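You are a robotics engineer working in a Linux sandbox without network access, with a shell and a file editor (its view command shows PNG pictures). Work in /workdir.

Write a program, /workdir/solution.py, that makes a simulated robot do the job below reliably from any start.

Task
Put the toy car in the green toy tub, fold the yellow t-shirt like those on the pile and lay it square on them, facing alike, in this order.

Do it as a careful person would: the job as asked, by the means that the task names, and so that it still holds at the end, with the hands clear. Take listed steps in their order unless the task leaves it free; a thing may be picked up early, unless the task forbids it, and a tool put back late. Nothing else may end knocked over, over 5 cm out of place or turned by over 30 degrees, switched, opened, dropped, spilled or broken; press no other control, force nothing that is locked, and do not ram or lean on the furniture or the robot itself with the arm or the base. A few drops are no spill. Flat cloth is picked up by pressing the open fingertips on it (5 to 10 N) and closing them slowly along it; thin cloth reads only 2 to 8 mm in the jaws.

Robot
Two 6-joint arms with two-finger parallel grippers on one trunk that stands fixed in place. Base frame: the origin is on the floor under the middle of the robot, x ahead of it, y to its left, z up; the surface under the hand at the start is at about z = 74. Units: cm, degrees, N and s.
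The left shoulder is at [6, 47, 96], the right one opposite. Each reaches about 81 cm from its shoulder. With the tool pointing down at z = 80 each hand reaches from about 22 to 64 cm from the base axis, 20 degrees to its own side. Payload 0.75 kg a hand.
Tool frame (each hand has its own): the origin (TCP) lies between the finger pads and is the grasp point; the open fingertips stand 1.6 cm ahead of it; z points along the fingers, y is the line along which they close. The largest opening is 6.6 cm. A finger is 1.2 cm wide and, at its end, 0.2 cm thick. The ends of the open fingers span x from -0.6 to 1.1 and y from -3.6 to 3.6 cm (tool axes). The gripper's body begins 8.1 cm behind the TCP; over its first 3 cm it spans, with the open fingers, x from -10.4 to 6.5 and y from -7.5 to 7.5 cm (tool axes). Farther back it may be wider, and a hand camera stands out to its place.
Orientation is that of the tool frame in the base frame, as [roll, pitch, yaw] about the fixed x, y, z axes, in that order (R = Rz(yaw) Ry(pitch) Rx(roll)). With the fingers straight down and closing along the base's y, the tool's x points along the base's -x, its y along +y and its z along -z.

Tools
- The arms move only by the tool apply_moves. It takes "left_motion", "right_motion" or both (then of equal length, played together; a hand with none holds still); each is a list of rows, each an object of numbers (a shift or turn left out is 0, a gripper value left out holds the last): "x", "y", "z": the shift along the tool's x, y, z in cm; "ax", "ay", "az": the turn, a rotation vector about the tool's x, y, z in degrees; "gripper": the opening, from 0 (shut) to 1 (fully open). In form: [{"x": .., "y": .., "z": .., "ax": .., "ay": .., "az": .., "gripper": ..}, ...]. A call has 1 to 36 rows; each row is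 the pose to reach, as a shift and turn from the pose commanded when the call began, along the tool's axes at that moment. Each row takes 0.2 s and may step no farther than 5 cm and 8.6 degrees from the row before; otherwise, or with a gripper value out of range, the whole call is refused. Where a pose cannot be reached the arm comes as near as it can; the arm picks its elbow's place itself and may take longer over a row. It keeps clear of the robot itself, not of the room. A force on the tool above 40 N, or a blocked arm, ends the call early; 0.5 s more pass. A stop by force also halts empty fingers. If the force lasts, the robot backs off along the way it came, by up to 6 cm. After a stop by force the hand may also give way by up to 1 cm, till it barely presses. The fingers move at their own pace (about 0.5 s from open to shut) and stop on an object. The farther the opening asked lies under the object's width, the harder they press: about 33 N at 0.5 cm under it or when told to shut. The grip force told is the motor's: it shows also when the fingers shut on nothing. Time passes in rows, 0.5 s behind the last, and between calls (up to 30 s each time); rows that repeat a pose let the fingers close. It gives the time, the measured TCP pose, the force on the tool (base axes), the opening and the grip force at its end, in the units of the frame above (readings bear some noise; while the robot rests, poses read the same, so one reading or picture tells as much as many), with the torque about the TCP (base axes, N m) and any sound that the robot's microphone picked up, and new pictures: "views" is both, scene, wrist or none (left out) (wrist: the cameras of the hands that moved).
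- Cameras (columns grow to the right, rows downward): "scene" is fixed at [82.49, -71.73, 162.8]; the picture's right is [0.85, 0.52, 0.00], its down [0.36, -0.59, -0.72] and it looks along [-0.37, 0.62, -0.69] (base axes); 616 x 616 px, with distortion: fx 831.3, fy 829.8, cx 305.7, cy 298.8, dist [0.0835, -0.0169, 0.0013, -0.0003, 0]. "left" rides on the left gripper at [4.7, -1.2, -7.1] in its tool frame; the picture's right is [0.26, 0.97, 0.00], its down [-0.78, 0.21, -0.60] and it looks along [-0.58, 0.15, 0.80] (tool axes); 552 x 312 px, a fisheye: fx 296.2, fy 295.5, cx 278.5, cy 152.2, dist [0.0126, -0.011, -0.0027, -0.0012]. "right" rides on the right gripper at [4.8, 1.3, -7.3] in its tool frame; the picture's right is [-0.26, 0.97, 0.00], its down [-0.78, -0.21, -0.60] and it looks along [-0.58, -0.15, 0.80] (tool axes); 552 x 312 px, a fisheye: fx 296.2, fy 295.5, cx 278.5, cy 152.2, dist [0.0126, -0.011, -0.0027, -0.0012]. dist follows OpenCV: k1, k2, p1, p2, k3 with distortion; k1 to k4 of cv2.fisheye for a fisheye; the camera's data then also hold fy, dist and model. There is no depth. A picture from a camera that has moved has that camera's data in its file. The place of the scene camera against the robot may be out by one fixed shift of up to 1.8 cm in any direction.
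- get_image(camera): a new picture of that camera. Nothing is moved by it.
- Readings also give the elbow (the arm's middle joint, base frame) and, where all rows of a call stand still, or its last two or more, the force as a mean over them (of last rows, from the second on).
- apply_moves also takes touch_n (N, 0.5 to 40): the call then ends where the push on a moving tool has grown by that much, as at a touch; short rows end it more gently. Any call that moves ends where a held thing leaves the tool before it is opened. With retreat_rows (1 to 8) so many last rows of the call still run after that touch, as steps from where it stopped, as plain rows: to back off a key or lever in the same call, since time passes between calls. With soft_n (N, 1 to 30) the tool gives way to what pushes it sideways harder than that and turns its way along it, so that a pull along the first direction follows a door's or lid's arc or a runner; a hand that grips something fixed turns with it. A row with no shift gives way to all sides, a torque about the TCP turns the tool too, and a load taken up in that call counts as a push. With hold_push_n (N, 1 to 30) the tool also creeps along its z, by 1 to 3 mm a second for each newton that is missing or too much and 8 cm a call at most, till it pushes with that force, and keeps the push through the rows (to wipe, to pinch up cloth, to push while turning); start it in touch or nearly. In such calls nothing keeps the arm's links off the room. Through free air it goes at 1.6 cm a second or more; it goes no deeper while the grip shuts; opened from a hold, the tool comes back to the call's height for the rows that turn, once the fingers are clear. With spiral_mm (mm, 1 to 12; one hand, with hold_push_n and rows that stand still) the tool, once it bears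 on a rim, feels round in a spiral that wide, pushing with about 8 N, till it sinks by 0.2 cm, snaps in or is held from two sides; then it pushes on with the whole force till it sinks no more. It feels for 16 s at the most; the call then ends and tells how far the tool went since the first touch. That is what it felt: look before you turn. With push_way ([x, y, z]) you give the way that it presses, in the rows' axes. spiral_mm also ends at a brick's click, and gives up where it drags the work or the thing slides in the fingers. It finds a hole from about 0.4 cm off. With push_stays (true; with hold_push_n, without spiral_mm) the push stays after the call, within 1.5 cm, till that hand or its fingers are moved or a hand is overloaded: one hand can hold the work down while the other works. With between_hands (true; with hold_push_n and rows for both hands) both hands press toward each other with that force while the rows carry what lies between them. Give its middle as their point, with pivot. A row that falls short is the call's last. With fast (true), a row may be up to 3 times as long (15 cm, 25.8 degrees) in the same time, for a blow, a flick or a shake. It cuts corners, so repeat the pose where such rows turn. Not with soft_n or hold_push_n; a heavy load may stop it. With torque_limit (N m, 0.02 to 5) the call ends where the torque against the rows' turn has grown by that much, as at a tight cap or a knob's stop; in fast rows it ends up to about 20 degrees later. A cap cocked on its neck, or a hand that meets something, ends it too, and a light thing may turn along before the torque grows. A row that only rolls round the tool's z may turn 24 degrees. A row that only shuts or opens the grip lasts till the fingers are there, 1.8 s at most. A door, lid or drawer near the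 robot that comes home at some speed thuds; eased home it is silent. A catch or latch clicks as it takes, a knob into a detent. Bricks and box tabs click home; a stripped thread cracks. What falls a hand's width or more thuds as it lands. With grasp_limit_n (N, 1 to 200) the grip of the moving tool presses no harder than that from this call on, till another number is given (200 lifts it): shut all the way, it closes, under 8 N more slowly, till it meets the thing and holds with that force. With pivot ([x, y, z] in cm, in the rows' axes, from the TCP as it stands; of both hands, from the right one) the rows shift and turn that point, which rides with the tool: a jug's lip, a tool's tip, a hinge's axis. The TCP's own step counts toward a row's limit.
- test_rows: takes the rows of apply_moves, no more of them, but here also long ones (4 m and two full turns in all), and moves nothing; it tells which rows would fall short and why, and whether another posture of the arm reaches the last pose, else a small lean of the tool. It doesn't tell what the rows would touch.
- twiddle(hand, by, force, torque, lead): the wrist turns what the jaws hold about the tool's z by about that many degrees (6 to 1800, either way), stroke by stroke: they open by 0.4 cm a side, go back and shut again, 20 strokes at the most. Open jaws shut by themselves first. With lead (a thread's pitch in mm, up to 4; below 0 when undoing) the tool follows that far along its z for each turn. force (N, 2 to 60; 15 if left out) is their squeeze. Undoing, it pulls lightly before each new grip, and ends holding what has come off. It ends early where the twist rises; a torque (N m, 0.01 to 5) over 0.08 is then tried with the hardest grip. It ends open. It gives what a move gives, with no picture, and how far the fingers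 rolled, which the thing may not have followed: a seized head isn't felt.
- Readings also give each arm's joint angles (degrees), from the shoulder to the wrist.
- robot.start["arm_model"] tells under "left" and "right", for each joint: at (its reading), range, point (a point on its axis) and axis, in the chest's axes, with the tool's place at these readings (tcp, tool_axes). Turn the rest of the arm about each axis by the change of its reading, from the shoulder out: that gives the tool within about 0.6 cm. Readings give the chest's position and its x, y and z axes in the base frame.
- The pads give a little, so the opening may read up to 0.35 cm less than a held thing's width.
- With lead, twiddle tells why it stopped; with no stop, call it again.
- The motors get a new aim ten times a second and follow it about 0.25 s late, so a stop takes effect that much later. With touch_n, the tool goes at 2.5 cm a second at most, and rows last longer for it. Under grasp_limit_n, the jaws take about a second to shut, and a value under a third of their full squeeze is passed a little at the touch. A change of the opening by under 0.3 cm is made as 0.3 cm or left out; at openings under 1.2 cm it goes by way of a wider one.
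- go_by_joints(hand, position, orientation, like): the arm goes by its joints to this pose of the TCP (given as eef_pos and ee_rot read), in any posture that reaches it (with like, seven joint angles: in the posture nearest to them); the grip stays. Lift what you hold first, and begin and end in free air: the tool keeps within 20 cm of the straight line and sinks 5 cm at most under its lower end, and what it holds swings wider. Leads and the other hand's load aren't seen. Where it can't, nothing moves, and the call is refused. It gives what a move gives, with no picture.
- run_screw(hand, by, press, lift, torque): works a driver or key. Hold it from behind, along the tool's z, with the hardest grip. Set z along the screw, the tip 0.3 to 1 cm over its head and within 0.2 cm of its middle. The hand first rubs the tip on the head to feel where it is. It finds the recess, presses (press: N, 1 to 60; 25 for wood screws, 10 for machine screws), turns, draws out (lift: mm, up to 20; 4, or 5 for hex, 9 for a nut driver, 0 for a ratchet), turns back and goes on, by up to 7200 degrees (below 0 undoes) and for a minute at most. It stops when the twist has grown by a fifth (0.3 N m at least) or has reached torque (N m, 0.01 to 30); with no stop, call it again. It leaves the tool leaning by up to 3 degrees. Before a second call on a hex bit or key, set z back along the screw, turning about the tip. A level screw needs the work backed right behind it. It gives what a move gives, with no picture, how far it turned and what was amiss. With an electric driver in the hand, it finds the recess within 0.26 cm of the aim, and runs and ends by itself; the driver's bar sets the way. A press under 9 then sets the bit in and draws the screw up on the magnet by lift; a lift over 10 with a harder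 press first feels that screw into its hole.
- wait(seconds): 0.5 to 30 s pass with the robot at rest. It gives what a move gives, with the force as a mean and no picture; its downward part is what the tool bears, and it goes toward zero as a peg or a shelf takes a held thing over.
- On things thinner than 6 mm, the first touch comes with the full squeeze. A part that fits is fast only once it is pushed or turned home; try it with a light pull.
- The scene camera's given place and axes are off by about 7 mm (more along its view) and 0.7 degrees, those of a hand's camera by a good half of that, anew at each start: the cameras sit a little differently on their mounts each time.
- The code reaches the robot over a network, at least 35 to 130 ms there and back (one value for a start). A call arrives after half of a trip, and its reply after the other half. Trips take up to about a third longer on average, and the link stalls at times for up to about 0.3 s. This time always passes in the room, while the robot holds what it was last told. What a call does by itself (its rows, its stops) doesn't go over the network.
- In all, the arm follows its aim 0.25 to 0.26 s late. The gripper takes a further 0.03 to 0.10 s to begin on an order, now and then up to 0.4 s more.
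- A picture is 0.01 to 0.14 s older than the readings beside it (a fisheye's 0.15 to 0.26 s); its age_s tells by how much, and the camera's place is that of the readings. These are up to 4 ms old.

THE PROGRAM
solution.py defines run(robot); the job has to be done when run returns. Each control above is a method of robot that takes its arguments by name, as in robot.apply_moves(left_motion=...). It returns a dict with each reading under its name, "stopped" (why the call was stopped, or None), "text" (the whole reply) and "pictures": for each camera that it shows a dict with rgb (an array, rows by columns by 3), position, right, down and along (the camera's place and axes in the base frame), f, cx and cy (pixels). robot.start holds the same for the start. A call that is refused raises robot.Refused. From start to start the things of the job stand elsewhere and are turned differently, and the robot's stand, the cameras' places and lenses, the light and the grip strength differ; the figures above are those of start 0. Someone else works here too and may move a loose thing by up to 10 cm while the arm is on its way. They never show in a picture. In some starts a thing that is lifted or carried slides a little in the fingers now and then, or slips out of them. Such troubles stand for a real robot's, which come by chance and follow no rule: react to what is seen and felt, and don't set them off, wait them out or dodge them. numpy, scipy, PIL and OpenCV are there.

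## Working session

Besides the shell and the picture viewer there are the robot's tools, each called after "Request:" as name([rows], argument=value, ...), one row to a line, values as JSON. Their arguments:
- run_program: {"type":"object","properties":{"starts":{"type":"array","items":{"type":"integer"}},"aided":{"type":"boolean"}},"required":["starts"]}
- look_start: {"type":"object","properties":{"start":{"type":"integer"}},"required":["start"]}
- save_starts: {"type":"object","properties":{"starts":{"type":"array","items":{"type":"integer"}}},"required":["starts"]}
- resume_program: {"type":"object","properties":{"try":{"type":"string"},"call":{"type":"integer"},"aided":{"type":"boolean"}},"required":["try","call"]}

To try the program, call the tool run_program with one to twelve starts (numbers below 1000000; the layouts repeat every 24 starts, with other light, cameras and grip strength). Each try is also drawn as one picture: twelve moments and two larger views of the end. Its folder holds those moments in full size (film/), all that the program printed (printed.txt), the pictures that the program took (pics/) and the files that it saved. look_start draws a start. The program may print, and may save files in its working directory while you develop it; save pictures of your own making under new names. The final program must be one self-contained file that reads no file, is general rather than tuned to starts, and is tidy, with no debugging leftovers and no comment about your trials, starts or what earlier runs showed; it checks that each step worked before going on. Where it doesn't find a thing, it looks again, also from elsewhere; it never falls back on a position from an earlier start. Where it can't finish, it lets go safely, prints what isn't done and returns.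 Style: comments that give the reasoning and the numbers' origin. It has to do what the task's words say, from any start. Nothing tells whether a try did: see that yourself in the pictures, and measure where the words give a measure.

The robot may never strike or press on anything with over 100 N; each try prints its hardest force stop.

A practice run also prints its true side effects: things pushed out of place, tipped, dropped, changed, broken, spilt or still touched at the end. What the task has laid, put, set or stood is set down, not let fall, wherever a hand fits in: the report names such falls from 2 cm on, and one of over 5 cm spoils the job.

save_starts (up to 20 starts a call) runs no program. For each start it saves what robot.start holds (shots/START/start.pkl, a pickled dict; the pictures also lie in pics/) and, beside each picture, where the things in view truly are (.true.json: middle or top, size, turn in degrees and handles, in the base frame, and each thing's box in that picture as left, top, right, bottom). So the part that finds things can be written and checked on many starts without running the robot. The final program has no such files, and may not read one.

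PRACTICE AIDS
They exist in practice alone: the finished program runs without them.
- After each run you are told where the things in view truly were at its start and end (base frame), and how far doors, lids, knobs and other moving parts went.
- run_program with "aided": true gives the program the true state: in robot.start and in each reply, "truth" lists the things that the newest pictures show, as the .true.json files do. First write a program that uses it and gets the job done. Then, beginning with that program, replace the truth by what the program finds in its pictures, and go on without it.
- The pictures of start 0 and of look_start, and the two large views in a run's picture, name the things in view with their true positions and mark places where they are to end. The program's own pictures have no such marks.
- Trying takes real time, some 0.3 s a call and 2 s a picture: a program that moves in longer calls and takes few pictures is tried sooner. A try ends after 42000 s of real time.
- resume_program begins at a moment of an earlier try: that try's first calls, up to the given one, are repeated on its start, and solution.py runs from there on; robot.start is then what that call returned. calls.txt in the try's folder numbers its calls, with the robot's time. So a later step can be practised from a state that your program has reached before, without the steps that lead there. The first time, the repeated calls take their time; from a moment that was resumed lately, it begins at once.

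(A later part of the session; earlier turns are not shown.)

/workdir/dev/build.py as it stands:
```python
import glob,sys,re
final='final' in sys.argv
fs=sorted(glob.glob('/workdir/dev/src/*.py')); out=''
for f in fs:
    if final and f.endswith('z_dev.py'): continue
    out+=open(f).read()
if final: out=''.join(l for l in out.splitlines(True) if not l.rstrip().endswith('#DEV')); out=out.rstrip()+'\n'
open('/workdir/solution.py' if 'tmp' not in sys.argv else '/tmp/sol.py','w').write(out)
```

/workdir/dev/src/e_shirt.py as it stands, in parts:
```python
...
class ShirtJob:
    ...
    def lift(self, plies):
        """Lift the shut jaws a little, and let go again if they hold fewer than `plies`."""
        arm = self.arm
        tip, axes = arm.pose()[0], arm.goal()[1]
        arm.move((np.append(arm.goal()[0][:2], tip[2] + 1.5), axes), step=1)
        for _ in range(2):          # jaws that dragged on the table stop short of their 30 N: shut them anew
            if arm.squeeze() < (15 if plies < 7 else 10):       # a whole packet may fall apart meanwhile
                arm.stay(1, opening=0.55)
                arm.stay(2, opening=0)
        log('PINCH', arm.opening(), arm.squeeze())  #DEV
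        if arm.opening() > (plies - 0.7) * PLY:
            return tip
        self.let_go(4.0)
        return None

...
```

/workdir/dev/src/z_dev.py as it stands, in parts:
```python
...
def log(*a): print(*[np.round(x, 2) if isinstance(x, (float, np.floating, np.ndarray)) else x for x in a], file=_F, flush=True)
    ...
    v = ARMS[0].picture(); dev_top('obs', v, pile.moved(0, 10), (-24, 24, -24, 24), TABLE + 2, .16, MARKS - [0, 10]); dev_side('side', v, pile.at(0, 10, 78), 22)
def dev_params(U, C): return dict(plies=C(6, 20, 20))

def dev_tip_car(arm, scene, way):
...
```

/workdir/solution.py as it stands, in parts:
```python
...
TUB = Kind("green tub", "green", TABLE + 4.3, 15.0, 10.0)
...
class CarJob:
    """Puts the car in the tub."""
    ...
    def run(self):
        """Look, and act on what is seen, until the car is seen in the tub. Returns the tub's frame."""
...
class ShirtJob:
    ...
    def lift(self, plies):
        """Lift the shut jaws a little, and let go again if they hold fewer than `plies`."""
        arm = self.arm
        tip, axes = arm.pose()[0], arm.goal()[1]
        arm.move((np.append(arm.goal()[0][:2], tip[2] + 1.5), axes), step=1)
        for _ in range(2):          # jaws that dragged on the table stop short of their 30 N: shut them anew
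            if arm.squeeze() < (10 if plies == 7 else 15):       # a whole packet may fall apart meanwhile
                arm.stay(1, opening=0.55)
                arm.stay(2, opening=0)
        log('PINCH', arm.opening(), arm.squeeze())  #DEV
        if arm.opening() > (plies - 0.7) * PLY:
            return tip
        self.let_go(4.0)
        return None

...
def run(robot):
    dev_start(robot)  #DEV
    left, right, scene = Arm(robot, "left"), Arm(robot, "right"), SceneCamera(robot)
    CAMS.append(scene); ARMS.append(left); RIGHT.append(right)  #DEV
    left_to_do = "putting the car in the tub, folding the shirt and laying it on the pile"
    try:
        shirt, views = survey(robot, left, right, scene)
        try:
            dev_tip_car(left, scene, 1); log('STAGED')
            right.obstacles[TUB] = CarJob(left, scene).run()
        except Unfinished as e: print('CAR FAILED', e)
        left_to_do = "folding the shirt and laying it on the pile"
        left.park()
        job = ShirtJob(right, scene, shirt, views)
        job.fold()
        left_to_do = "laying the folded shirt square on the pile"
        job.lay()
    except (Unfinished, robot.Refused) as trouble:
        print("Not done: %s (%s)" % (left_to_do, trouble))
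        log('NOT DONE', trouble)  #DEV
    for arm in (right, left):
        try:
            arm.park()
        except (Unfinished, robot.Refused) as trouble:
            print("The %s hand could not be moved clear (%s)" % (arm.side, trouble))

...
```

Request:
run_program(starts=[264,265,268,269,271,273,274,275,277,278,281,286], aided=true)

```text
start 264: the program crashed; ended at 27 s after 18 calls; force stops 0; side effects: none; picture: runs/066_start264/film.png
truly, at the start (base frame, cm): toy car middle [36.4, 4.7, 76.2], turned 9.0 degrees; toy tub top [56.8, 14.3, 74.4], turned -116.0 degrees; yellow t-shirt middle [53.1, -23.9, 74.2], its own corners (two of the hem, then the upper outer ends) [[32.2, -43.3, 74.2], [28.1, -10.2, 74.2], [61.4, 2.5, 74.3], [67.6, -47.6, 74.3]], the middle of its top edge [73.2, -21.5, 74.2], 100% lying open; folded blue t-shirt middle [47.9, -66.8, 77.1], turned -109.0 degrees; folded red t-shirt middle [48.8, -66.6, 75.0], turned -111.0 degrees; green toy tub middle [56.8, 14.3, 76.2], turned -116.0 degrees
truly, at the end (base frame, cm): toy car middle [36.4, 4.7, 76.2], turned 9.0 degrees; toy tub top [56.8, 14.3, 74.4], turned -116.0 degrees; yellow t-shirt middle [53.1, -23.9, 74.2], its own corners (two of the hem, then the upper outer ends) [[32.2, -43.3, 74.2], [28.1, -10.2, 74.2], [61.4, 2.5, 74.3], [67.6, -47.6, 74.3]], the middle of its top edge [73.2, -21.5, 74.2], 100% lying open; green toy tub middle [56.8, 14.3, 76.2], turned -116.0 degrees; folded blue t-shirt middle [47.9, -66.8, 77.1], turned -109.0 degrees; folded red t-shirt middle [48.8, -66.6, 75.0], turned -111.0 degrees
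Traceback (most recent call last):
  File "solution.py", line 1320, in run
    dev_tip_car(left, scene, 1); log('STAGED')
    ~~~~~~~~~~~^^^^^^^^^^^^^^^^
  File "solution.py", line 1392, in dev_tip_car
    if not job.pick_up(car, 1.0, pick): return
           ~~~~~~~~~~~^^^^^^^^^^^^^^^^
TypeError: CarJob.pick_up() takes 3 positional arguments but 4 were given

start 265: the program crashed; ended at 26 s after 18 calls; force stops 0; side effects: none; picture: runs/066_start265/film.png
truly, at the start (base frame, cm): toy car middle [44.7, 14.8, 76.2], turned -85.0 degrees; toy tub top [65.0, 18.6, 74.4], turned -72.0 degrees; yellow t-shirt middle [57.1, -18.2, 74.2], its own corners (two of the hem, then the upper outer ends) [[36.2, -37.6, 74.2], [32.1, -4.5, 74.2], [65.4, 8.2, 74.3], [71.6, -41.9, 74.3]], the middle of its top edge [77.2, -15.8, 74.2], 100% lying open; green toy tub middle [65.0, 18.6, 76.2], turned -72.0 degrees
truly, at the end (base frame, cm): toy car middle [44.7, 14.8, 76.2], turned -85.0 degrees; toy tub top [65.0, 18.6, 74.4], turned -72.0 degrees; yellow t-shirt middle [57.1, -18.2, 74.2], its own corners (two of the hem, then the upper outer ends) [[36.2, -37.6, 74.2], [32.1, -4.5, 74.2], [65.4, 8.2, 74.3], [71.6, -41.9, 74.3]], the middle of its top edge [77.2, -15.8, 74.2], 100% lying open; green toy tub middle [65.0, 18.6, 76.2], turned -72.0 degrees; folded blue t-shirt middle [52.0, -59.9, 77.1], turned -82.0 degrees; folded red t-shirt middle [53.2, -58.8, 75.0], turned -84.0 degrees
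Traceback (most recent call last):
  File "solution.py", line 1320, in run
    dev_tip_car(left, scene, 1); log('STAGED')
    ~~~~~~~~~~~^^^^^^^^^^^^^^^^
  File "solution.py", line 1392, in dev_tip_car
    if not job.pick_up(car, 1.0, pick): return
           ~~~~~~~~~~~^^^^^^^^^^^^^^^^
TypeError: CarJob.pick_up() takes 3 positional arguments but 4 were given

start 268: the program crashed; ended at 25 s after 18 calls; force stops 0; side effects: none; picture: runs/066_start268/film.png
truly, at the start (base frame, cm): toy car middle [31.1, 11.9, 76.2], turned 154.0 degrees; toy tub top [48.1, 13.2, 74.4], turned -100.0 degrees; yellow t-shirt middle [53.1, -18.9, 74.2], its own corners (two of the hem, then the upper outer ends) [[32.2, -38.3, 74.2], [28.1, -5.2, 74.2], [61.4, 7.6, 74.3], [67.6, -42.5, 74.3]], the middle of its top edge [73.2, -16.4, 74.2], 100% lying open; green toy tub middle [48.1, 13.2, 76.2], turned -100.0 degrees
truly, at the end (base frame, cm): toy car middle [31.1, 11.9, 76.2], turned 154.0 degrees; toy tub top [48.1, 13.2, 74.4], turned -100.0 degrees; yellow t-shirt middle [53.1, -18.9, 74.2], its own corners (two of the hem, then the upper outer ends) [[32.2, -38.3, 74.2], [28.1, -5.2, 74.2], [61.4, 7.6, 74.3], [67.6, -42.5, 74.3]], the middle of its top edge [73.2, -16.4, 74.2], 100% lying open; green toy tub middle [48.1, 13.2, 76.2], turned -100.0 degrees; folded blue t-shirt middle [50.0, -58.8, 77.1], turned -96.0 degrees; folded red t-shirt middle [51.0, -59.1, 75.0], turned -99.0 degrees
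Traceback (most recent call last):
  File "solution.py", line 1320, in run
    dev_tip_car(left, scene, 1); log('STAGED')
    ~~~~~~~~~~~^^^^^^^^^^^^^^^^
  File "solution.py", line 1392, in dev_tip_car
    if not job.pick_up(car, 1.0, pick): return
           ~~~~~~~~~~~^^^^^^^^^^^^^^^^
TypeError: CarJob.pick_up() takes 3 positional arguments but 4 were given

start 269: the program crashed; ended at 26 s after 18 calls; force stops 0; side effects: none; picture: runs/066_start269/film.png
truly, at the start (base frame, cm): toy car middle [46.3, 12.7, 76.2], turned -65.0 degrees; toy tub top [64.2, 23.7, 74.4], turned -94.0 degrees; yellow t-shirt middle [58.1, -18.9, 74.2], its own corners (two of the hem, then the upper outer ends) [[37.2, -38.3, 74.2], [33.1, -5.2, 74.2], [66.4, 7.5, 74.3], [72.6, -42.6, 74.3]], the middle of its top edge [78.2, -16.5, 74.2], 100% lying open; green toy tub middle [64.2, 23.7, 76.2], turned -94.0 degrees
truly, at the end (base frame, cm): toy car middle [46.3, 12.7, 76.2], turned -65.0 degrees; toy tub top [64.2, 23.7, 74.4], turned -94.0 degrees; yellow t-shirt middle [58.1, -18.9, 74.2], its own corners (two of the hem, then the upper outer ends) [[37.2, -38.3, 74.2], [33.1, -5.2, 74.2], [66.4, 7.5, 74.3], [72.6, -42.6, 74.3]], the middle of its top edge [78.2, -16.5, 74.2], 100% lying open; green toy tub middle [64.2, 23.7, 76.2], turned -94.0 degrees; folded blue t-shirt middle [50.6, -63.3, 77.1], turned -72.0 degrees; folded red t-shirt middle [51.5, -62.2, 75.0], turned -75.0 degrees
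Traceback (most recent call last):
  File "solution.py", line 1320, in run
    dev_tip_car(left, scene, 1); log('STAGED')
    ~~~~~~~~~~~^^^^^^^^^^^^^^^^
  File "solution.py", line 1392, in dev_tip_car
    if not job.pick_up(car, 1.0, pick): return
           ~~~~~~~~~~~^^^^^^^^^^^^^^^^
TypeError: CarJob.pick_up() takes 3 positional arguments but 4 were given

start 271: the program crashed; ended at 26 s after 18 calls; force stops 0; side effects: none; picture: runs/066_start271/film.png
truly, at the start (base frame, cm): toy car middle [36.6, 20.1, 76.2], turned 141.0 degrees; toy tub top [49.7, 20.3, 74.4], turned -97.0 degrees; yellow t-shirt middle [58.1, -18.9, 74.2], its own corners (two of the hem, then the upper outer ends) [[37.2, -38.3, 74.2], [33.1, -5.2, 74.2], [66.4, 7.6, 74.3], [72.6, -42.5, 74.3]], the middle of its top edge [78.2, -16.4, 74.2], 100% lying open; green toy tub middle [49.7, 20.3, 76.2], turned -97.0 degrees
truly, at the end (base frame, cm): toy car middle [36.6, 20.1, 76.2], turned 141.0 degrees; toy tub top [49.7, 20.3, 74.4], turned -97.0 degrees; yellow t-shirt middle [58.1, -18.9, 74.2], its own corners (two of the hem, then the upper outer ends) [[37.2, -38.3, 74.2], [33.1, -5.2, 74.2], [66.4, 7.6, 74.3], [72.6, -42.5, 74.3]], the middle of its top edge [78.2, -16.4, 74.2], 100% lying open; green toy tub middle [49.7, 20.3, 76.2], turned -97.0 degrees; folded blue t-shirt middle [58.3, -56.0, 77.1], turned -85.0 degrees; folded red t-shirt middle [59.5, -55.3, 75.0], turned -88.0 degrees
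Traceback (most recent call last):
  File "solution.py", line 1320, in run
    dev_tip_car(left, scene, 1); log('STAGED')
    ~~~~~~~~~~~^^^^^^^^^^^^^^^^
  File "solution.py", line 1392, in dev_tip_car
    if not job.pick_up(car, 1.0, pick): return
           ~~~~~~~~~~~^^^^^^^^^^^^^^^^
TypeError: CarJob.pick_up() takes 3 positional arguments but 4 were given

start 273: the program crashed; ended at 24 s after 18 calls; force stops 0; side effects: none; picture: runs/066_start273/film.png
truly, at the start (base frame, cm): toy car middle [38.5, 17.3, 76.2], turned -74.0 degrees; toy tub top [56.8, 15.8, 74.4], turned -86.0 degrees; yellow t-shirt middle [50.2, -24.7, 74.2], its own corners (two of the hem, then the upper outer ends) [[29.1, -43.9, 74.2], [25.3, -10.8, 74.2], [58.8, 1.6, 74.3], [64.4, -48.5, 74.3]], the middle of its top edge [70.4, -22.5, 74.2], 100% lying open; green toy tub middle [56.8, 15.8, 76.2], turned -86.0 degrees
truly, at the end (base frame, cm): toy car middle [38.5, 17.3, 76.2], turned -74.0 degrees; toy tub top [56.8, 15.8, 74.4], turned -86.0 degrees; yellow t-shirt middle [50.2, -24.7, 74.2], its own corners (two of the hem, then the upper outer ends) [[29.1, -43.9, 74.2], [25.3, -10.8, 74.2], [58.8, 1.6, 74.3], [64.4, -48.5, 74.3]], the middle of its top edge [70.4, -22.5, 74.2], 100% lying open; green toy tub middle [56.8, 15.8, 76.2], turned -86.0 degrees; folded blue t-shirt middle [43.1, -59.9, 77.1], turned -103.0 degrees; folded red t-shirt middle [44.0, -60.0, 75.0], turned -105.0 degrees; white washing basket middle [80.5, 21.0, 77.5], turned -86.0 degrees
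Traceback (most recent call last):
  File "solution.py", line 1320, in run
    dev_tip_car(left, scene, 1); log('STAGED')
    ~~~~~~~~~~~^^^^^^^^^^^^^^^^
  File "solution.py", line 1392, in dev_tip_car
    if not job.pick_up(car, 1.0, pick): return
           ~~~~~~~~~~~^^^^^^^^^^^^^^^^
TypeError: CarJob.pick_up() takes 3 positional arguments but 4 were given

start 274: the program crashed; ended at 24 s after 18 calls; force stops 0; side effects: none; picture: runs/066_start274/film.png
truly, at the start (base frame, cm): toy car middle [38.5, 15.0, 76.2], turned -146.0 degrees; toy tub top [54.1, 12.2, 74.4], turned -96.0 degrees; yellow t-shirt middle [59.9, -24.9, 74.2], its own corners (two of the hem, then the upper outer ends) [[38.7, -44.0, 74.2], [35.1, -10.9, 74.2], [68.6, 1.4, 74.3], [74.1, -48.8, 74.3]], the middle of its top edge [80.1, -22.7, 74.2], 100% lying open; green toy tub middle [54.1, 12.2, 76.2], turned -96.0 degrees
truly, at the end (base frame, cm): toy car middle [38.5, 15.0, 76.2], turned -146.0 degrees; toy tub top [54.1, 12.2, 74.4], turned -96.0 degrees; yellow t-shirt middle [59.9, -24.9, 74.2], its own corners (two of the hem, then the upper outer ends) [[38.7, -44.0, 74.2], [35.1, -10.9, 74.2], [68.6, 1.4, 74.3], [74.1, -48.8, 74.3]], the middle of its top edge [80.1, -22.7, 74.2], 100% lying open; green toy tub middle [54.1, 12.2, 76.2], turned -96.0 degrees; folded blue t-shirt middle [46.7, -67.0, 77.1], turned -95.0 degrees; folded red t-shirt middle [47.7, -67.2, 75.0], turned -98.0 degrees
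Traceback (most recent call last):
  File "solution.py", line 1320, in run
    dev_tip_car(left, scene, 1); log('STAGED')
    ~~~~~~~~~~~^^^^^^^^^^^^^^^^
  File "solution.py", line 1392, in dev_tip_car
    if not job.pick_up(car, 1.0, pick): return
           ~~~~~~~~~~~^^^^^^^^^^^^^^^^
TypeError: CarJob.pick_up() takes 3 positional arguments but 4 were given

start 275: the program crashed; ended at 25 s after 18 calls; force stops 0; side effects: none; picture: runs/066_start275/film.png
truly, at the start (base frame, cm): toy car middle [41.1, -6.3, 76.2], turned 83.0 degrees; toy tub top [55.3, 9.3, 74.4], turned -56.0 degrees; yellow t-shirt middle [47.3, -30.1, 74.2], its own corners (two of the hem, then the upper outer ends) [[26.1, -49.2, 74.2], [22.5, -16.0, 74.2], [56.1, -3.8, 74.3], [61.4, -54.0, 74.3]], the middle of its top edge [67.5, -28.0, 74.2], 100% lying open; green toy tub middle [55.3, 9.3, 76.2], turned -56.0 degrees; folded blue t-shirt middle [48.4, -73.4, 77.1], turned -63.0 degrees; folded red t-shirt middle [49.1, -73.0, 75.0], turned -65.0 degrees
truly, at the end (base frame, cm): toy car middle [41.1, -6.3, 76.2], turned 83.0 degrees; toy tub top [55.3, 9.3, 74.4], turned -56.0 degrees; yellow t-shirt middle [47.3, -30.1, 74.2], its own corners (two of the hem, then the upper outer ends) [[26.1, -49.2, 74.2], [22.5, -16.0, 74.2], [56.1, -3.8, 74.3], [61.4, -54.0, 74.3]], the middle of its top edge [67.5, -28.0, 74.2], 100% lying open; green toy tub middle [55.3, 9.3, 76.2], turned -56.0 degrees
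Traceback (most recent call last):
  File "solution.py", line 1320, in run
    dev_tip_car(left, scene, 1); log('STAGED')
    ~~~~~~~~~~~^^^^^^^^^^^^^^^^
  File "solution.py", line 1392, in dev_tip_car
    if not job.pick_up(car, 1.0, pick): return
           ~~~~~~~~~~~^^^^^^^^^^^^^^^^
TypeError: CarJob.pick_up() takes 3 positional arguments but 4 were given

start 277: the program crashed; ended at 24 s after 18 calls; force stops 0; side effects: none; picture: runs/066_start277/film.png
truly, at the start (base frame, cm): toy car middle [36.4, 13.4, 76.2], turned 7.0 degrees; toy tub top [49.7, 11.8, 74.4], turned -99.0 degrees; yellow t-shirt middle [48.1, -23.9, 74.2], its own corners (two of the hem, then the upper outer ends) [[27.2, -43.3, 74.2], [23.1, -10.2, 74.2], [56.4, 2.5, 74.3], [62.6, -47.5, 74.3]], the middle of its top edge [68.2, -21.4, 74.2], 100% lying open; green toy tub middle [49.7, 11.8, 76.2], turned -99.0 degrees
truly, at the end (base frame, cm): toy car middle [36.4, 13.4, 76.2], turned 7.0 degrees; toy tub top [49.7, 11.8, 74.4], turned -99.0 degrees; yellow t-shirt middle [48.1, -23.9, 74.2], its own corners (two of the hem, then the upper outer ends) [[27.2, -43.3, 74.2], [23.1, -10.2, 74.2], [56.4, 2.5, 74.3], [62.6, -47.5, 74.3]], the middle of its top edge [68.2, -21.4, 74.2], 100% lying open; green toy tub middle [49.7, 11.8, 76.2], turned -99.0 degrees; folded blue t-shirt middle [41.8, -63.9, 77.1], turned -75.0 degrees; folded red t-shirt middle [42.8, -62.7, 75.0], turned -78.0 degrees
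Traceback (most recent call last):
  File "solution.py", line 1320, in run
    dev_tip_car(left, scene, 1); log('STAGED')
    ~~~~~~~~~~~^^^^^^^^^^^^^^^^
  File "solution.py", line 1392, in dev_tip_car
    if not job.pick_up(car, 1.0, pick): return
           ~~~~~~~~~~~^^^^^^^^^^^^^^^^
TypeError: CarJob.pick_up() takes 3 positional arguments but 4 were given

start 278: the program crashed; ended at 25 s after 18 calls; force stops 0; side effects: none; picture: runs/066_start278/film.png
truly, at the start (base frame, cm): toy car middle [33.0, 9.9, 76.2], turned 150.0 degrees; toy tub top [46.3, 10.5, 74.4], turned -102.0 degrees; yellow t-shirt middle [58.0, -24.0, 74.2], its own corners (two of the hem, then the upper outer ends) [[36.9, -43.2, 74.2], [33.1, -10.2, 74.2], [66.5, 2.4, 74.3], [72.3, -47.8, 74.3]], the middle of its top edge [78.2, -21.7, 74.2], 100% lying open; green toy tub middle [46.3, 10.5, 76.2], turned -102.0 degrees; folded blue t-shirt middle [50.6, -61.8, 77.1], turned -78.0 degrees; folded red t-shirt middle [51.7, -60.6, 75.0], turned -80.0 degrees
truly, at the end (base frame, cm): toy car middle [33.0, 9.9, 76.2], turned 150.0 degrees; toy tub top [46.3, 10.5, 74.4], turned -102.0 degrees; yellow t-shirt middle [58.0, -24.0, 74.2], its own corners (two of the hem, then the upper outer ends) [[36.9, -43.2, 74.2], [33.1, -10.2, 74.2], [66.5, 2.4, 74.3], [72.3, -47.8, 74.3]], the middle of its top edge [78.2, -21.7, 74.2], 100% lying open; green toy tub middle [46.3, 10.5, 76.2], turned -102.0 degrees; folded blue t-shirt middle [50.6, -61.8, 77.1], turned -78.0 degrees; folded red t-shirt middle [51.7, -60.6, 75.0], turned -80.0 degrees
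Traceback (most recent call last):
  File "solution.py", line 1320, in run
    dev_tip_car(left, scene, 1); log('STAGED')
    ~~~~~~~~~~~^^^^^^^^^^^^^^^^
  File "solution.py", line 1392, in dev_tip_car
    if not job.pick_up(car, 1.0, pick): return
           ~~~~~~~~~~~^^^^^^^^^^^^^^^^
TypeError: CarJob.pick_up() takes 3 positional arguments but 4 were given

start 281: the program crashed; ended at 25 s after 18 calls; force stops 0; side effects: none; picture: runs/066_start281/film.png
truly, at the start (base frame, cm): toy car middle [36.5, 15.7, 76.2], turned 119.0 degrees; toy tub top [49.0, 10.8, 74.4], turned -87.0 degrees; yellow t-shirt middle [55.7, -24.0, 74.2], its own corners (two of the hem, then the upper outer ends) [[36.0, -44.6, 74.2], [29.9, -11.9, 74.2], [62.3, 2.9, 74.3], [71.7, -46.7, 74.3]], the middle of its top edge [75.6, -20.2, 74.2], 100% lying open; green toy tub middle [49.0, 10.8, 76.2], turned -87.0 degrees
truly, at the end (base frame, cm): toy car middle [36.5, 15.7, 76.2], turned 119.0 degrees; toy tub top [49.0, 10.8, 74.4], turned -87.0 degrees; yellow t-shirt middle [55.7, -24.0, 74.2], its own corners (two of the hem, then the upper outer ends) [[36.0, -44.6, 74.2], [29.9, -11.9, 74.2], [62.3, 2.9, 74.3], [71.7, -46.7, 74.3]], the middle of its top edge [75.6, -20.2, 74.2], 100% lying open; green toy tub middle [49.0, 10.8, 76.2], turned -87.0 degrees; folded blue t-shirt middle [52.7, -63.4, 77.1], turned -83.0 degrees; folded red t-shirt middle [53.9, -62.5, 75.0], turned -86.0 degrees
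Traceback (most recent call last):
  File "solution.py", line 1320, in run
    dev_tip_car(left, scene, 1); log('STAGED')
    ~~~~~~~~~~~^^^^^^^^^^^^^^^^
  File "solution.py", line 1392, in dev_tip_car
    if not job.pick_up(car, 1.0, pick): return
           ~~~~~~~~~~~^^^^^^^^^^^^^^^^
TypeError: CarJob.pick_up() takes 3 positional arguments but 4 were given

start 286: the program crashed; ended at 27 s after 18 calls; force stops 0; side effects: none; picture: runs/066_start286/film.png
truly, at the start (base frame, cm): toy car middle [35.0, 0.7, 76.2], turned -21.0 degrees; toy tub top [57.2, 11.8, 74.4], turned -91.0 degrees; yellow t-shirt middle [53.1, -23.9, 74.2], its own corners (two of the hem, then the upper outer ends) [[32.2, -43.3, 74.2], [28.1, -10.2, 74.2], [61.4, 2.5, 74.3], [67.6, -47.6, 74.3]], the middle of its top edge [73.2, -21.5, 74.2], 100% lying open; green toy tub middle [57.2, 11.8, 76.2], turned -91.0 degrees
truly, at the end (base frame, cm): toy car middle [35.0, 0.7, 76.2], turned -21.0 degrees; toy tub top [57.2, 11.8, 74.4], turned -91.0 degrees; yellow t-shirt middle [53.1, -23.9, 74.2], its own corners (two of the hem, then the upper outer ends) [[32.2, -43.3, 74.2], [28.1, -10.2, 74.2], [61.4, 2.5, 74.3], [67.6, -47.6, 74.3]], the middle of its top edge [73.2, -21.5, 74.2], 100% lying open; green toy tub middle [57.2, 11.8, 76.2], turned -91.0 degrees; folded blue t-shirt middle [49.7, -69.2, 77.1], turned -77.0 degrees; folded red t-shirt middle [50.7, -67.9, 75.0], turned -79.0 degrees
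Traceback (most recent call last):
  File "solution.py", line 1320, in run
    dev_tip_car(left, scene, 1); log('STAGED')
    ~~~~~~~~~~~^^^^^^^^^^^^^^^^
  File "solution.py", line 1392, in dev_tip_car
    if not job.pick_up(car, 1.0, pick): return
           ~~~~~~~~~~~^^^^^^^^^^^^^^^^
TypeError: CarJob.pick_up() takes 3 positional arguments but 4 were given
```

```bash
cd /workdir && sed -i 's/if not job.pick_up(car, 1.0, pick): return/if not job.pick_up(job.hover(pick, 6.0), 3.1): return/' dev/src/z_dev.py && cat > dev/stage.py <<'E'
s=open('/workdir/solution.py').read()
s=s.replace("        right.obstacles[TUB] = CarJob(left, scene).run()\n","        try:\n            dev_tip_car(left, scene, 1); log('STAGED')\n            right.obstacles[TUB] = CarJob(left, scene).run()\n        except Unfinished as e: print('CAR FAILED', e)\n")
s=s.replace("(15 if plies < 7 else 10)","(10 if plies == 7 else 15)")
open('/workdir/solution.py','w').write(s)
E
python3 dev/build.py && python3 dev/stage.py && sed -i 's/plies=C(6, 20, 20)/plies=C(6)/' solution.py && L="0 5 13 11" dev/fk.sh 'NOT DONE|TIP|STROKE'; python3 dev/build.py && python3 dev/stage.py
```

```text
The shirt is folded to 21.7 x 18.0 cm and lies within 0.1 cm of the pile's edges. 0 t 264 stage 6  TIP 75 STROKE -0.52 1.81 5.3 5.7 
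The shirt is folded to 21.7 x 18.0 cm and lies within 0.1 cm of the pile's edges. 5 t 284 stage 6  TIP None STROKE -0.53 1.8 5.3 5.7 
The shirt is folded to 21.7 x 18.0 cm and lies within 0.3 cm of the pile's edges. 13 t 277 stage 6  TIP 75 STROKE -0.54 1.79 5.3 5.7 
The shirt is folded to 21.6 x 18.0 cm and lies within 0.2 cm of the pile's edges. 11 t 276 stage 6  TIP None STROKE -0.48 1.77 5.3 5.7 
```

Request:
run_program(starts=[264,265,268,269,271,273,274,275,277,278,281,286], aided=true)

```text
start 264: the program ran to its end; ended at 386 s after 220 calls; force stops 0; side effects: te car was dropped, not set down; picture: runs/067_start264/film.png
truly, at the start (base frame, cm): toy car middle [36.4, 4.7, 76.2], turned 9.0 degrees; toy tub top [56.8, 14.3, 74.4], turned -116.0 degrees; yellow t-shirt middle [53.1, -23.9, 74.2], its own corners (two of the hem, then the upper outer ends) [[32.2, -43.3, 74.2], [28.1, -10.2, 74.2], [61.4, 2.5, 74.3], [67.6, -47.6, 74.3]], the middle of its top edge [73.2, -21.5, 74.2], 100% lying open; folded blue t-shirt middle [47.9, -66.8, 77.1], turned -109.0 degrees; folded red t-shirt middle [48.8, -66.6, 75.0], turned -111.0 degrees; green toy tub middle [56.8, 14.3, 76.2], turned -116.0 degrees
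truly, at the end (base frame, cm): toy car middle [50.1, -35.9, 76.0], turned -79.0 degrees; toy tub top [56.8, 14.3, 74.4], turned -116.0 degrees; yellow t-shirt middle [47.0, -65.9, 79.5], its own corners (two of the hem, then the upper outer ends) [[54.5, -66.5, 79.2], [45.1, -66.9, 78.3], [49.8, -64.9, 79.2], [52.1, -70.0, 78.8]], the middle of its top edge [57.4, -67.5, 78.3], 28% lying open; folded blue t-shirt middle [47.8, -66.8, 77.1], turned -109.0 degrees; folded red t-shirt middle [48.8, -66.6, 75.0], turned -111.0 degrees; green toy tub middle [56.8, 14.3, 76.2], turned -116.0 degrees
truly, parts that move: brown mailer right inner wall turns from 90 (shut) to 0 (open) degrees: 0 at the start, 0 to 0 on the way, 0 at the end; brown mailer right wall top turns from 90 (shut) to 0 (open) degrees: 0 at the start, 0 to 0 on the way, 0 at the end; brown mailer right outer wall turns from 90 (shut) to 0 (open) degrees: -0 at the start, -0 to -0 on the way, -0 at the end; brown mailer right front ear turns from 90 (shut) to 0 (open) degrees: -0 at the start, -0 to -0 on the way, -0 at the end; brown mailer right back ear turns from 90 (shut) to 0 (open) degrees: 0 at the start, 0 to 0 on the way, 0 at the end; brown mailer right lid wing turns from 90 (shut) to 0 (open) degrees: 0 at the start, 0 to 0 on the way, 0 at the end; brown mailer front wall turns from 90 (shut) to 0 (open) degrees: -0 at the start, -0 to -0 on the way, -0 at the end; brown mailer back wall turns from 90 (shut) to 0 (open) degrees: -0 at the start, -0 to -0 on the way, -0 at the end
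CAR FAILED the toy car was not found
Not done: laying the folded shirt square on the pile (it is folded to 22.9 x 22.2 cm and lies within 4.7 cm of the pile's edges)

start 265: the program ran to its end; ended at 322 s after 170 calls; force stops 0; side effects: none; picture: runs/067_start265/film.png
truly, at the start (base frame, cm): toy car middle [44.7, 14.8, 76.2], turned -85.0 degrees; toy tub top [65.0, 18.6, 74.4], turned -72.0 degrees; yellow t-shirt middle [57.1, -18.2, 74.2], its own corners (two of the hem, then the upper outer ends) [[36.2, -37.6, 74.2], [32.1, -4.5, 74.2], [65.4, 8.2, 74.3], [71.6, -41.9, 74.3]], the middle of its top edge [77.2, -15.8, 74.2], 100% lying open; green toy tub middle [65.0, 18.6, 76.2], turned -72.0 degrees
truly, at the end (base frame, cm): toy car middle [64.4, 18.5, 76.6], turned -72.0 degrees; toy tub top [65.0, 18.6, 74.4], turned -72.0 degrees; yellow t-shirt middle [51.6, -60.0, 79.6], its own corners (two of the hem, then the upper outer ends) [[59.8, -56.4, 79.3], [59.0, -60.8, 78.3], [56.0, -53.9, 79.9], [58.5, -61.4, 80.1]], the middle of its top edge [62.4, -59.7, 78.3], 25% lying open; folded blue t-shirt middle [52.0, -59.9, 77.1], turned -82.0 degrees; folded red t-shirt middle [53.2, -58.8, 75.0], turned -84.0 degrees
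The shirt is folded to 21.4 x 17.9 cm and lies within 1.0 cm of the pile's edges.

start 268: the program ran to its end; ended at 343 s after 180 calls; force stops 0; side effects: none; picture: runs/067_start268/film.png
truly, at the start (base frame, cm): toy car middle [31.1, 11.9, 76.2], turned 154.0 degrees; toy tub top [48.1, 13.2, 74.4], turned -100.0 degrees; yellow t-shirt middle [53.1, -18.9, 74.2], its own corners (two of the hem, then the upper outer ends) [[32.2, -38.3, 74.2], [28.1, -5.2, 74.2], [61.4, 7.6, 74.3], [67.6, -42.5, 74.3]], the middle of its top edge [73.2, -16.4, 74.2], 100% lying open; green toy tub middle [48.1, 13.2, 76.2], turned -100.0 degrees
truly, at the end (base frame, cm): toy car middle [48.3, 13.1, 76.6], turned 80.0 degrees; toy tub top [48.1, 13.2, 74.4], turned -100.0 degrees; yellow t-shirt middle [48.7, -59.2, 79.7], its own corners (two of the hem, then the upper outer ends) [[57.7, -58.7, 78.4], [55.9, -62.2, 78.3], [53.4, -55.6, 79.1], [52.7, -64.4, 80.3]], the middle of its top edge [59.1, -60.4, 78.6], 25% lying open; folded blue t-shirt middle [50.0, -58.8, 77.1], turned -96.0 degrees; folded red t-shirt middle [51.0, -59.1, 75.0], turned -99.0 degrees; green toy tub middle [48.1, 13.2, 76.2], turned -100.0 degrees
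The shirt is folded to 21.4 x 17.7 cm and lies within 1.0 cm of the pile's edges.

start 269: the program ran to its end; ended at 331 s after 173 calls; force stops 0; side effects: none; picture: runs/067_start269/film.png
truly, at the start (base frame, cm): toy car middle [46.3, 12.7, 76.2], turned -65.0 degrees; toy tub top [64.2, 23.7, 74.4], turned -94.0 degrees; yellow t-shirt middle [58.1, -18.9, 74.2], its own corners (two of the hem, then the upper outer ends) [[37.2, -38.3, 74.2], [33.1, -5.2, 74.2], [66.4, 7.5, 74.3], [72.6, -42.6, 74.3]], the middle of its top edge [78.2, -16.5, 74.2], 100% lying open; green toy tub middle [64.2, 23.7, 76.2], turned -94.0 degrees
truly, at the end (base frame, cm): toy car middle [63.4, 24.0, 76.6], turned -81.0 degrees; toy tub top [63.5, 24.0, 74.4], turned -91.0 degrees; yellow t-shirt middle [50.0, -63.9, 79.6], its own corners (two of the hem, then the upper outer ends) [[56.8, -58.5, 80.1], [58.1, -63.2, 79.0], [53.3, -58.3, 79.5], [56.5, -63.4, 80.0]], the middle of its top edge [58.5, -60.4, 78.3], 27% lying open; folded blue t-shirt middle [50.6, -63.3, 77.1], turned -72.0 degrees; folded red t-shirt middle [51.5, -62.2, 75.0], turned -75.0 degrees; green toy tub middle [63.5, 24.0, 76.2], turned -91.0 degrees
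The shirt is folded to 22.2 x 18.3 cm and lies within 0.7 cm of the pile's edges.

start 271: the program ran to its end; ended at 397 s after 217 calls; force stops 1, the hardest at 52 N; side effects: none; picture: runs/067_start271/film.png
truly, at the start (base frame, cm): toy car middle [36.6, 20.1, 76.2], turned 141.0 degrees; toy tub top [49.7, 20.3, 74.4], turned -97.0 degrees; yellow t-shirt middle [58.1, -18.9, 74.2], its own corners (two of the hem, then the upper outer ends) [[37.2, -38.3, 74.2], [33.1, -5.2, 74.2], [66.4, 7.6, 74.3], [72.6, -42.5, 74.3]], the middle of its top edge [78.2, -16.4, 74.2], 100% lying open; green toy tub middle [49.7, 20.3, 76.2], turned -97.0 degrees
truly, at the end (base frame, cm): toy car middle [49.7, 19.9, 76.4], turned 90.0 degrees; toy tub top [49.8, 19.3, 74.4], turned -94.0 degrees; yellow t-shirt middle [56.2, -56.7, 79.6], its own corners (two of the hem, then the upper outer ends) [[66.4, -53.8, 78.4], [56.9, -66.3, 76.0], [59.5, -53.0, 79.8], [61.6, -58.2, 80.2]], the middle of its top edge [66.7, -54.9, 78.8], 26% lying open; green toy tub middle [49.8, 19.3, 76.2], turned -94.0 degrees; folded blue t-shirt middle [58.3, -56.0, 77.1], turned -85.0 degrees; folded red t-shirt middle [59.5, -55.3, 75.0], turned -88.0 degrees
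Not done: laying the folded shirt square on the pile (it is folded to 21.1 x 21.5 cm and lies within 3.8 cm of the pile's edges)

start 273: the program ran to its end; ended at 361 s after 194 calls; force stops 0; side effects: none; picture: runs/067_start273/film.png
truly, at the start (base frame, cm): toy car middle [38.5, 17.3, 76.2], turned -74.0 degrees; toy tub top [56.8, 15.8, 74.4], turned -86.0 degrees; yellow t-shirt middle [50.2, -24.7, 74.2], its own corners (two of the hem, then the upper outer ends) [[29.1, -43.9, 74.2], [25.3, -10.8, 74.2], [58.8, 1.6, 74.3], [64.4, -48.5, 74.3]], the middle of its top edge [70.4, -22.5, 74.2], 100% lying open; green toy tub middle [56.8, 15.8, 76.2], turned -86.0 degrees
truly, at the end (base frame, cm): toy car middle [56.6, 15.3, 76.6], turned -86.0 degrees; toy tub top [56.8, 15.8, 74.4], turned -86.0 degrees; yellow t-shirt middle [41.8, -60.7, 79.5], its own corners (two of the hem, then the upper outer ends) [[51.2, -62.9, 79.1], [50.1, -64.7, 78.4], [47.1, -56.5, 79.1], [44.9, -65.9, 80.4]], the middle of its top edge [52.5, -62.7, 78.5], 26% lying open; folded blue t-shirt middle [43.1, -59.9, 77.1], turned -103.0 degrees; folded red t-shirt middle [44.0, -60.0, 75.0], turned -105.0 degrees; green toy tub middle [56.8, 15.8, 76.2], turned -86.0 degrees
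The shirt is folded to 21.7 x 18.8 cm and lies within 1.8 cm of the pile's edges.

start 274: the program ran to its end; ended at 354 s after 198 calls; force stops 0; side effects: none; picture: runs/067_start274/film.png
truly, at the start (base frame, cm): toy car middle [38.5, 15.0, 76.2], turned -146.0 degrees; toy tub top [54.1, 12.2, 74.4], turned -96.0 degrees; yellow t-shirt middle [59.9, -24.9, 74.2], its own corners (two of the hem, then the upper outer ends) [[38.7, -44.0, 74.2], [35.1, -10.9, 74.2], [68.6, 1.4, 74.3], [74.1, -48.8, 74.3]], the middle of its top edge [80.1, -22.7, 74.2], 100% lying open; green toy tub middle [54.1, 12.2, 76.2], turned -96.0 degrees
truly, at the end (base frame, cm): toy car middle [53.5, 12.4, 76.6], turned -96.0 degrees; toy tub top [54.1, 12.2, 74.4], turned -96.0 degrees; yellow t-shirt middle [45.5, -67.8, 79.7], its own corners (two of the hem, then the upper outer ends) [[48.9, -67.4, 79.7], [48.7, -69.0, 79.6], [50.6, -64.1, 79.5], [52.7, -68.7, 79.0]], the middle of its top edge [57.5, -69.2, 78.3], 28% lying open; folded blue t-shirt middle [46.7, -67.0, 77.1], turned -95.0 degrees; folded red t-shirt middle [47.7, -67.2, 75.0], turned -98.0 degrees; green toy tub middle [54.1, 12.2, 76.2], turned -96.0 degrees
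The shirt is folded to 22.9 x 19.8 cm and lies within 2.3 cm of the pile's edges.

start 275: the program ran to its end; ended at 310 s after 162 calls; force stops 0; side effects: none; picture: runs/067_start275/film.png
truly, at the start (base frame, cm): toy car middle [41.1, -6.3, 76.2], turned 83.0 degrees; toy tub top [55.3, 9.3, 74.4], turned -56.0 degrees; yellow t-shirt middle [47.3, -30.1, 74.2], its own corners (two of the hem, then the upper outer ends) [[26.1, -49.2, 74.2], [22.5, -16.0, 74.2], [56.1, -3.8, 74.3], [61.4, -54.0, 74.3]], the middle of its top edge [67.5, -28.0, 74.2], 100% lying open; green toy tub middle [55.3, 9.3, 76.2], turned -56.0 degrees; folded blue t-shirt middle [48.4, -73.4, 77.1], turned -63.0 degrees; folded red t-shirt middle [49.1, -73.0, 75.0], turned -65.0 degrees
truly, at the end (base frame, cm): toy car middle [55.3, 9.3, 76.6], turned 126.0 degrees; toy tub top [55.3, 9.3, 74.4], turned -56.0 degrees; yellow t-shirt middle [48.7, -74.5, 79.6], its own corners (two of the hem, then the upper outer ends) [[57.1, -70.8, 79.0], [58.0, -74.4, 79.3], [51.0, -68.3, 79.1], [55.1, -74.6, 80.1]], the middle of its top edge [58.4, -68.9, 78.3], 27% lying open; green toy tub middle [55.3, 9.3, 76.2], turned -56.0 degrees
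The shirt is folded to 21.4 x 19.0 cm and lies within 2.1 cm of the pile's edges.

start 277: the program ran to its end; ended at 553 s after 286 calls; force stops 0; side effects: none; picture: runs/067_start277/film.png
truly, at the start (base frame, cm): toy car middle [36.4, 13.4, 76.2], turned 7.0 degrees; toy tub top [49.7, 11.8, 74.4], turned -99.0 degrees; yellow t-shirt middle [48.1, -23.9, 74.2], its own corners (two of the hem, then the upper outer ends) [[27.2, -43.3, 74.2], [23.1, -10.2, 74.2], [56.4, 2.5, 74.3], [62.6, -47.5, 74.3]], the middle of its top edge [68.2, -21.4, 74.2], 100% lying open; green toy tub middle [49.7, 11.8, 76.2], turned -99.0 degrees
truly, at the end (base frame, cm): toy car middle [39.1, 9.1, 76.2], turned 73.0 degrees; toy tub top [47.5, 12.1, 74.4], turned -107.0 degrees; yellow t-shirt middle [41.6, -64.9, 79.6], its own corners (two of the hem, then the upper outer ends) [[50.3, -61.2, 79.5], [49.6, -64.4, 78.6], [45.2, -58.7, 79.2], [48.3, -66.4, 79.9]], the middle of its top edge [51.6, -61.8, 78.6], 25% lying open; folded blue t-shirt middle [41.8, -63.9, 77.1], turned -75.0 degrees; folded red t-shirt middle [42.8, -62.7, 75.0], turned -78.0 degrees; green toy tub middle [47.5, 12.1, 76.2], turned -107.0 degrees
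CAR FAILED the car could not be put in the tub
The shirt is folded to 22.3 x 18.4 cm and lies within 1.2 cm of the pile's edges.

start 278: the program ran to its end; ended at 372 s after 185 calls; force stops 0; side effects: none; picture: runs/067_start278/film.png
truly, at the start (base frame, cm): toy car middle [33.0, 9.9, 76.2], turned 150.0 degrees; toy tub top [46.3, 10.5, 74.4], turned -102.0 degrees; yellow t-shirt middle [58.0, -24.0, 74.2], its own corners (two of the hem, then the upper outer ends) [[36.9, -43.2, 74.2], [33.1, -10.2, 74.2], [66.5, 2.4, 74.3], [72.3, -47.8, 74.3]], the middle of its top edge [78.2, -21.7, 74.2], 100% lying open; green toy tub middle [46.3, 10.5, 76.2], turned -102.0 degrees; folded blue t-shirt middle [50.6, -61.8, 77.1], turned -78.0 degrees; folded red t-shirt middle [51.7, -60.6, 75.0], turned -80.0 degrees
truly, at the end (base frame, cm): toy car middle [46.5, 10.8, 76.6], turned 78.0 degrees; toy tub top [46.3, 10.5, 74.4], turned -102.0 degrees; yellow t-shirt middle [49.9, -62.2, 79.6], its own corners (two of the hem, then the upper outer ends) [[57.9, -59.6, 78.3], [59.0, -63.5, 78.4], [52.2, -55.9, 79.4], [55.5, -64.3, 80.2]], the middle of its top edge [60.2, -59.6, 78.4], 26% lying open; folded blue t-shirt middle [50.6, -61.8, 77.1], turned -78.0 degrees; folded red t-shirt middle [51.7, -60.6, 75.0], turned -80.0 degrees; green toy tub middle [46.3, 10.5, 76.2], turned -102.0 degrees
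The shirt is folded to 21.4 x 19.4 cm and lies within 1.5 cm of the pile's edges.

start 281: the program ran to its end; ended at 335 s after 175 calls; force stops 0; side effects: none; picture: runs/067_start281/film.png
truly, at the start (base frame, cm): toy car middle [36.5, 15.7, 76.2], turned 119.0 degrees; toy tub top [49.0, 10.8, 74.4], turned -87.0 degrees; yellow t-shirt middle [55.7, -24.0, 74.2], its own corners (two of the hem, then the upper outer ends) [[36.0, -44.6, 74.2], [29.9, -11.9, 74.2], [62.3, 2.9, 74.3], [71.7, -46.7, 74.3]], the middle of its top edge [75.6, -20.2, 74.2], 100% lying open; green toy tub middle [49.0, 10.8, 76.2], turned -87.0 degrees
truly, at the end (base frame, cm): toy car middle [51.1, 11.2, 76.4], turned -89.0 degrees; toy tub top [51.6, 11.8, 74.4], turned -89.0 degrees; yellow t-shirt middle [52.4, -63.8, 79.5], its own corners (two of the hem, then the upper outer ends) [[61.9, -62.2, 78.8], [61.7, -64.2, 79.0], [56.0, -58.1, 79.5], [57.6, -66.9, 79.7]], the middle of its top edge [63.4, -61.4, 78.3], 27% lying open; folded blue t-shirt middle [52.7, -63.4, 77.1], turned -83.0 degrees; green toy tub middle [51.6, 11.8, 76.2], turned -89.0 degrees; folded red t-shirt middle [53.9, -62.5, 75.0], turned -86.0 degrees
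The shirt is folded to 21.6 x 19.1 cm and lies within 0.9 cm of the pile's edges.

start 286: the program ran to its end; ended at 382 s after 185 calls; force stops 0; side effects: none; picture: runs/067_start286/film.png
truly, at the start (base frame, cm): toy car middle [35.0, 0.7, 76.2], turned -21.0 degrees; toy tub top [57.2, 11.8, 74.4], turned -91.0 degrees; yellow t-shirt middle [53.1, -23.9, 74.2], its own corners (two of the hem, then the upper outer ends) [[32.2, -43.3, 74.2], [28.1, -10.2, 74.2], [61.4, 2.5, 74.3], [67.6, -47.6, 74.3]], the middle of its top edge [73.2, -21.5, 74.2], 100% lying open; green toy tub middle [57.2, 11.8, 76.2], turned -91.0 degrees
truly, at the end (base frame, cm): toy car middle [56.9, 11.4, 76.6], turned -87.0 degrees; toy tub top [57.2, 11.8, 74.4], turned -91.0 degrees; yellow t-shirt middle [49.6, -69.4, 79.5], its own corners (two of the hem, then the upper outer ends) [[59.1, -64.6, 79.0], [57.9, -72.2, 78.3], [52.8, -63.1, 79.6], [55.3, -70.8, 80.2]], the middle of its top edge [60.3, -66.7, 78.5], 28% lying open; folded blue t-shirt middle [49.7, -69.2, 77.1], turned -77.0 degrees; green toy tub middle [57.2, 11.8, 76.2], turned -91.0 degrees; folded red t-shirt middle [50.7, -67.9, 75.0], turned -79.0 degrees
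The shirt is folded to 21.8 x 20.1 cm and lies within 2.3 cm of the pile's edges.
```

```bash
cd /workdir; for d in runs/067_*; do echo "== ${d##*start} $(grep -hE '^(PARAMS|TIP|PINCH|STROKE)' $d/log.txt | sed 's/PINCH/P/; s/PARAMS//' | tr '\n' ';')"; done; cat dev/sv.py; python3 dev/sv.py 067
```

```text
== 264  {'plies': 20};TIP 75;P 0.3 33.1;P 0.33 32.7;P 0.31 33.4;P 0.33 32.4;P 0.48 33.3;P 0.38 26.8;P 0.33 32.8;P 0.6 20.2;STROKE -4.0 2.8 5.3 5.85;STROKE -4.0 2.8 4.8 5.23;STROKE -4.0 2.8 4.54 4.9;STROKE -4.0 2.24 4.5 4.89;
== 265  {'plies': 6};TIP None;P 0.29 30.8;P 0.36 31.0;P 0.31 27.7;P 0.34 31.5;P 0.48 30.9;P 0.6 21.5;STROKE -2.43 1.73 5.3 5.82;
== 268  {'plies': 20};TIP 75;P 0.35 21.2;P 0.35 21.1;P 0.35 20.9;P 0.57 2.6;P 0.6 16.0;P 0.75 11.3;P 0.72 12.2;STROKE 1.11 1.87 5.3 6.09;
== 269  {'plies': 6};TIP None;P 0.32 22.6;P 0.35 23.0;P 0.34 23.1;P 0.36 23.6;P 0.58 15.0;P 0.74 16.1;STROKE -0.57 2.1 5.3 5.85;
== 271  {'plies': 20};TIP 75;P 0.31 29.9;P 0.31 32.5;P 0.31 32.9;P 0.31 33.0;P 0.36 33.0;P 0.42 33.1;P 0.78 24.5;STROKE -0.79 1.84 5.3 6.21;
== 273  {'plies': 20};TIP None;P 0.3 32.8;P 0.3 32.6;P 0.29 33.5;P 0.34 33.0;P 0.5 32.6;P 0.54 23.8;P 0.7 9.9;STROKE 2.31 1.97 5.3 5.67;
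== 274  {'plies': 20};TIP None;P 0.32 31.3;P 0.32 30.8;P 0.32 31.0;P 0.32 31.0;P 0.25 31.0;P 0.31 30.7;P 0.67 25.4;STROKE 2.5 2.8 5.3 5.91;STROKE 2.5 2.53 5.3 6.06;
== 275  {'plies': 6};TIP None;P 0.32 22.6;P 0.38 23.0;P 0.32 23.4;P 0.35 22.7;P 0.59 17.9;P 0.66 17.3;
== 277  {'plies': 6};TIP 75;P 0.28 32.5;P 0.31 33.0;P 0.34 30.4;P 0.34 33.1;P 0.74 11.2;P 0.65 18.7;STROKE 2.33 2.03 5.3 5.88;
== 278  {'plies': 20};TIP 75;P 0.31 25.1;P 0.35 25.0;P 0.32 25.6;P 0.34 25.0;P 0.56 16.6;P 0.65 13.0;P 0.67 15.5;STROKE 0.69 2.32 5.3 5.97;
== 281  {'plies': 6};TIP 75;P 0.3 30.5;P 0.33 32.9;P 0.3 32.4;P 0.33 33.5;P 0.66 20.3;P 0.6 27.3;STROKE 0.6 2.36 5.3 6.07;
== 286  {'plies': 20};TIP None;P 0.34 20.0;P 0.38 20.9;P 0.34 20.3;P 0.38 20.0;P 0.6 11.1;P 0.62 9.7;P 0.6 12.1;STROKE 0.83 2.54 5.3 6.1;
import cv2,glob,numpy as np,sys
run=sys.argv[1]; ss=sys.argv[2:] or sorted(int(d.split('start')[1]) for d in glob.glob(f'/workdir/runs/{run}_start*'))
cols=[]
for s in ss:
    d=f'/workdir/runs/{run}_start{s}/'; g=lambda n:sorted(glob.glob(d+f'top_*_{n}.png'))
    if not g('packet'): continue
    k=g('packet')[0]; st=[f for f in g('strip') if f<k]
    L=[l for l in open(d+'log.txt') if l.startswith('STRIP')]; i=max(j for j,l in enumerate(L) if float(l.split('neck ')[1].split()[0])>30)
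    ims=[cv2.imread(st[i])[25:335,105:245]]+[cv2.imread(f)[35:325,50:310] for f in [k]+g('end')[:1]+g('end')[-1:]]
    ims=[cv2.resize(x,(165,int(165*x.shape[0]/x.shape[1])),interpolation=cv2.INTER_AREA if x.shape[1]>165 else cv2.INTER_CUBIC) for x in ims]
    while len(ims)<4: ims.append(ims[-1]*0)
    c=np.vstack(ims).astype(float); c=np.clip((c/np.percentile(c[...,2],95))**1.3*225,0,255).astype(np.uint8)
    cv2.putText(c,str(s),(3,16),0,.6,(255,255,255),2); cols.append(c)
cv2.imwrite('/workdir/dev/s.jpg',np.hstack(cols),[1,92])
```

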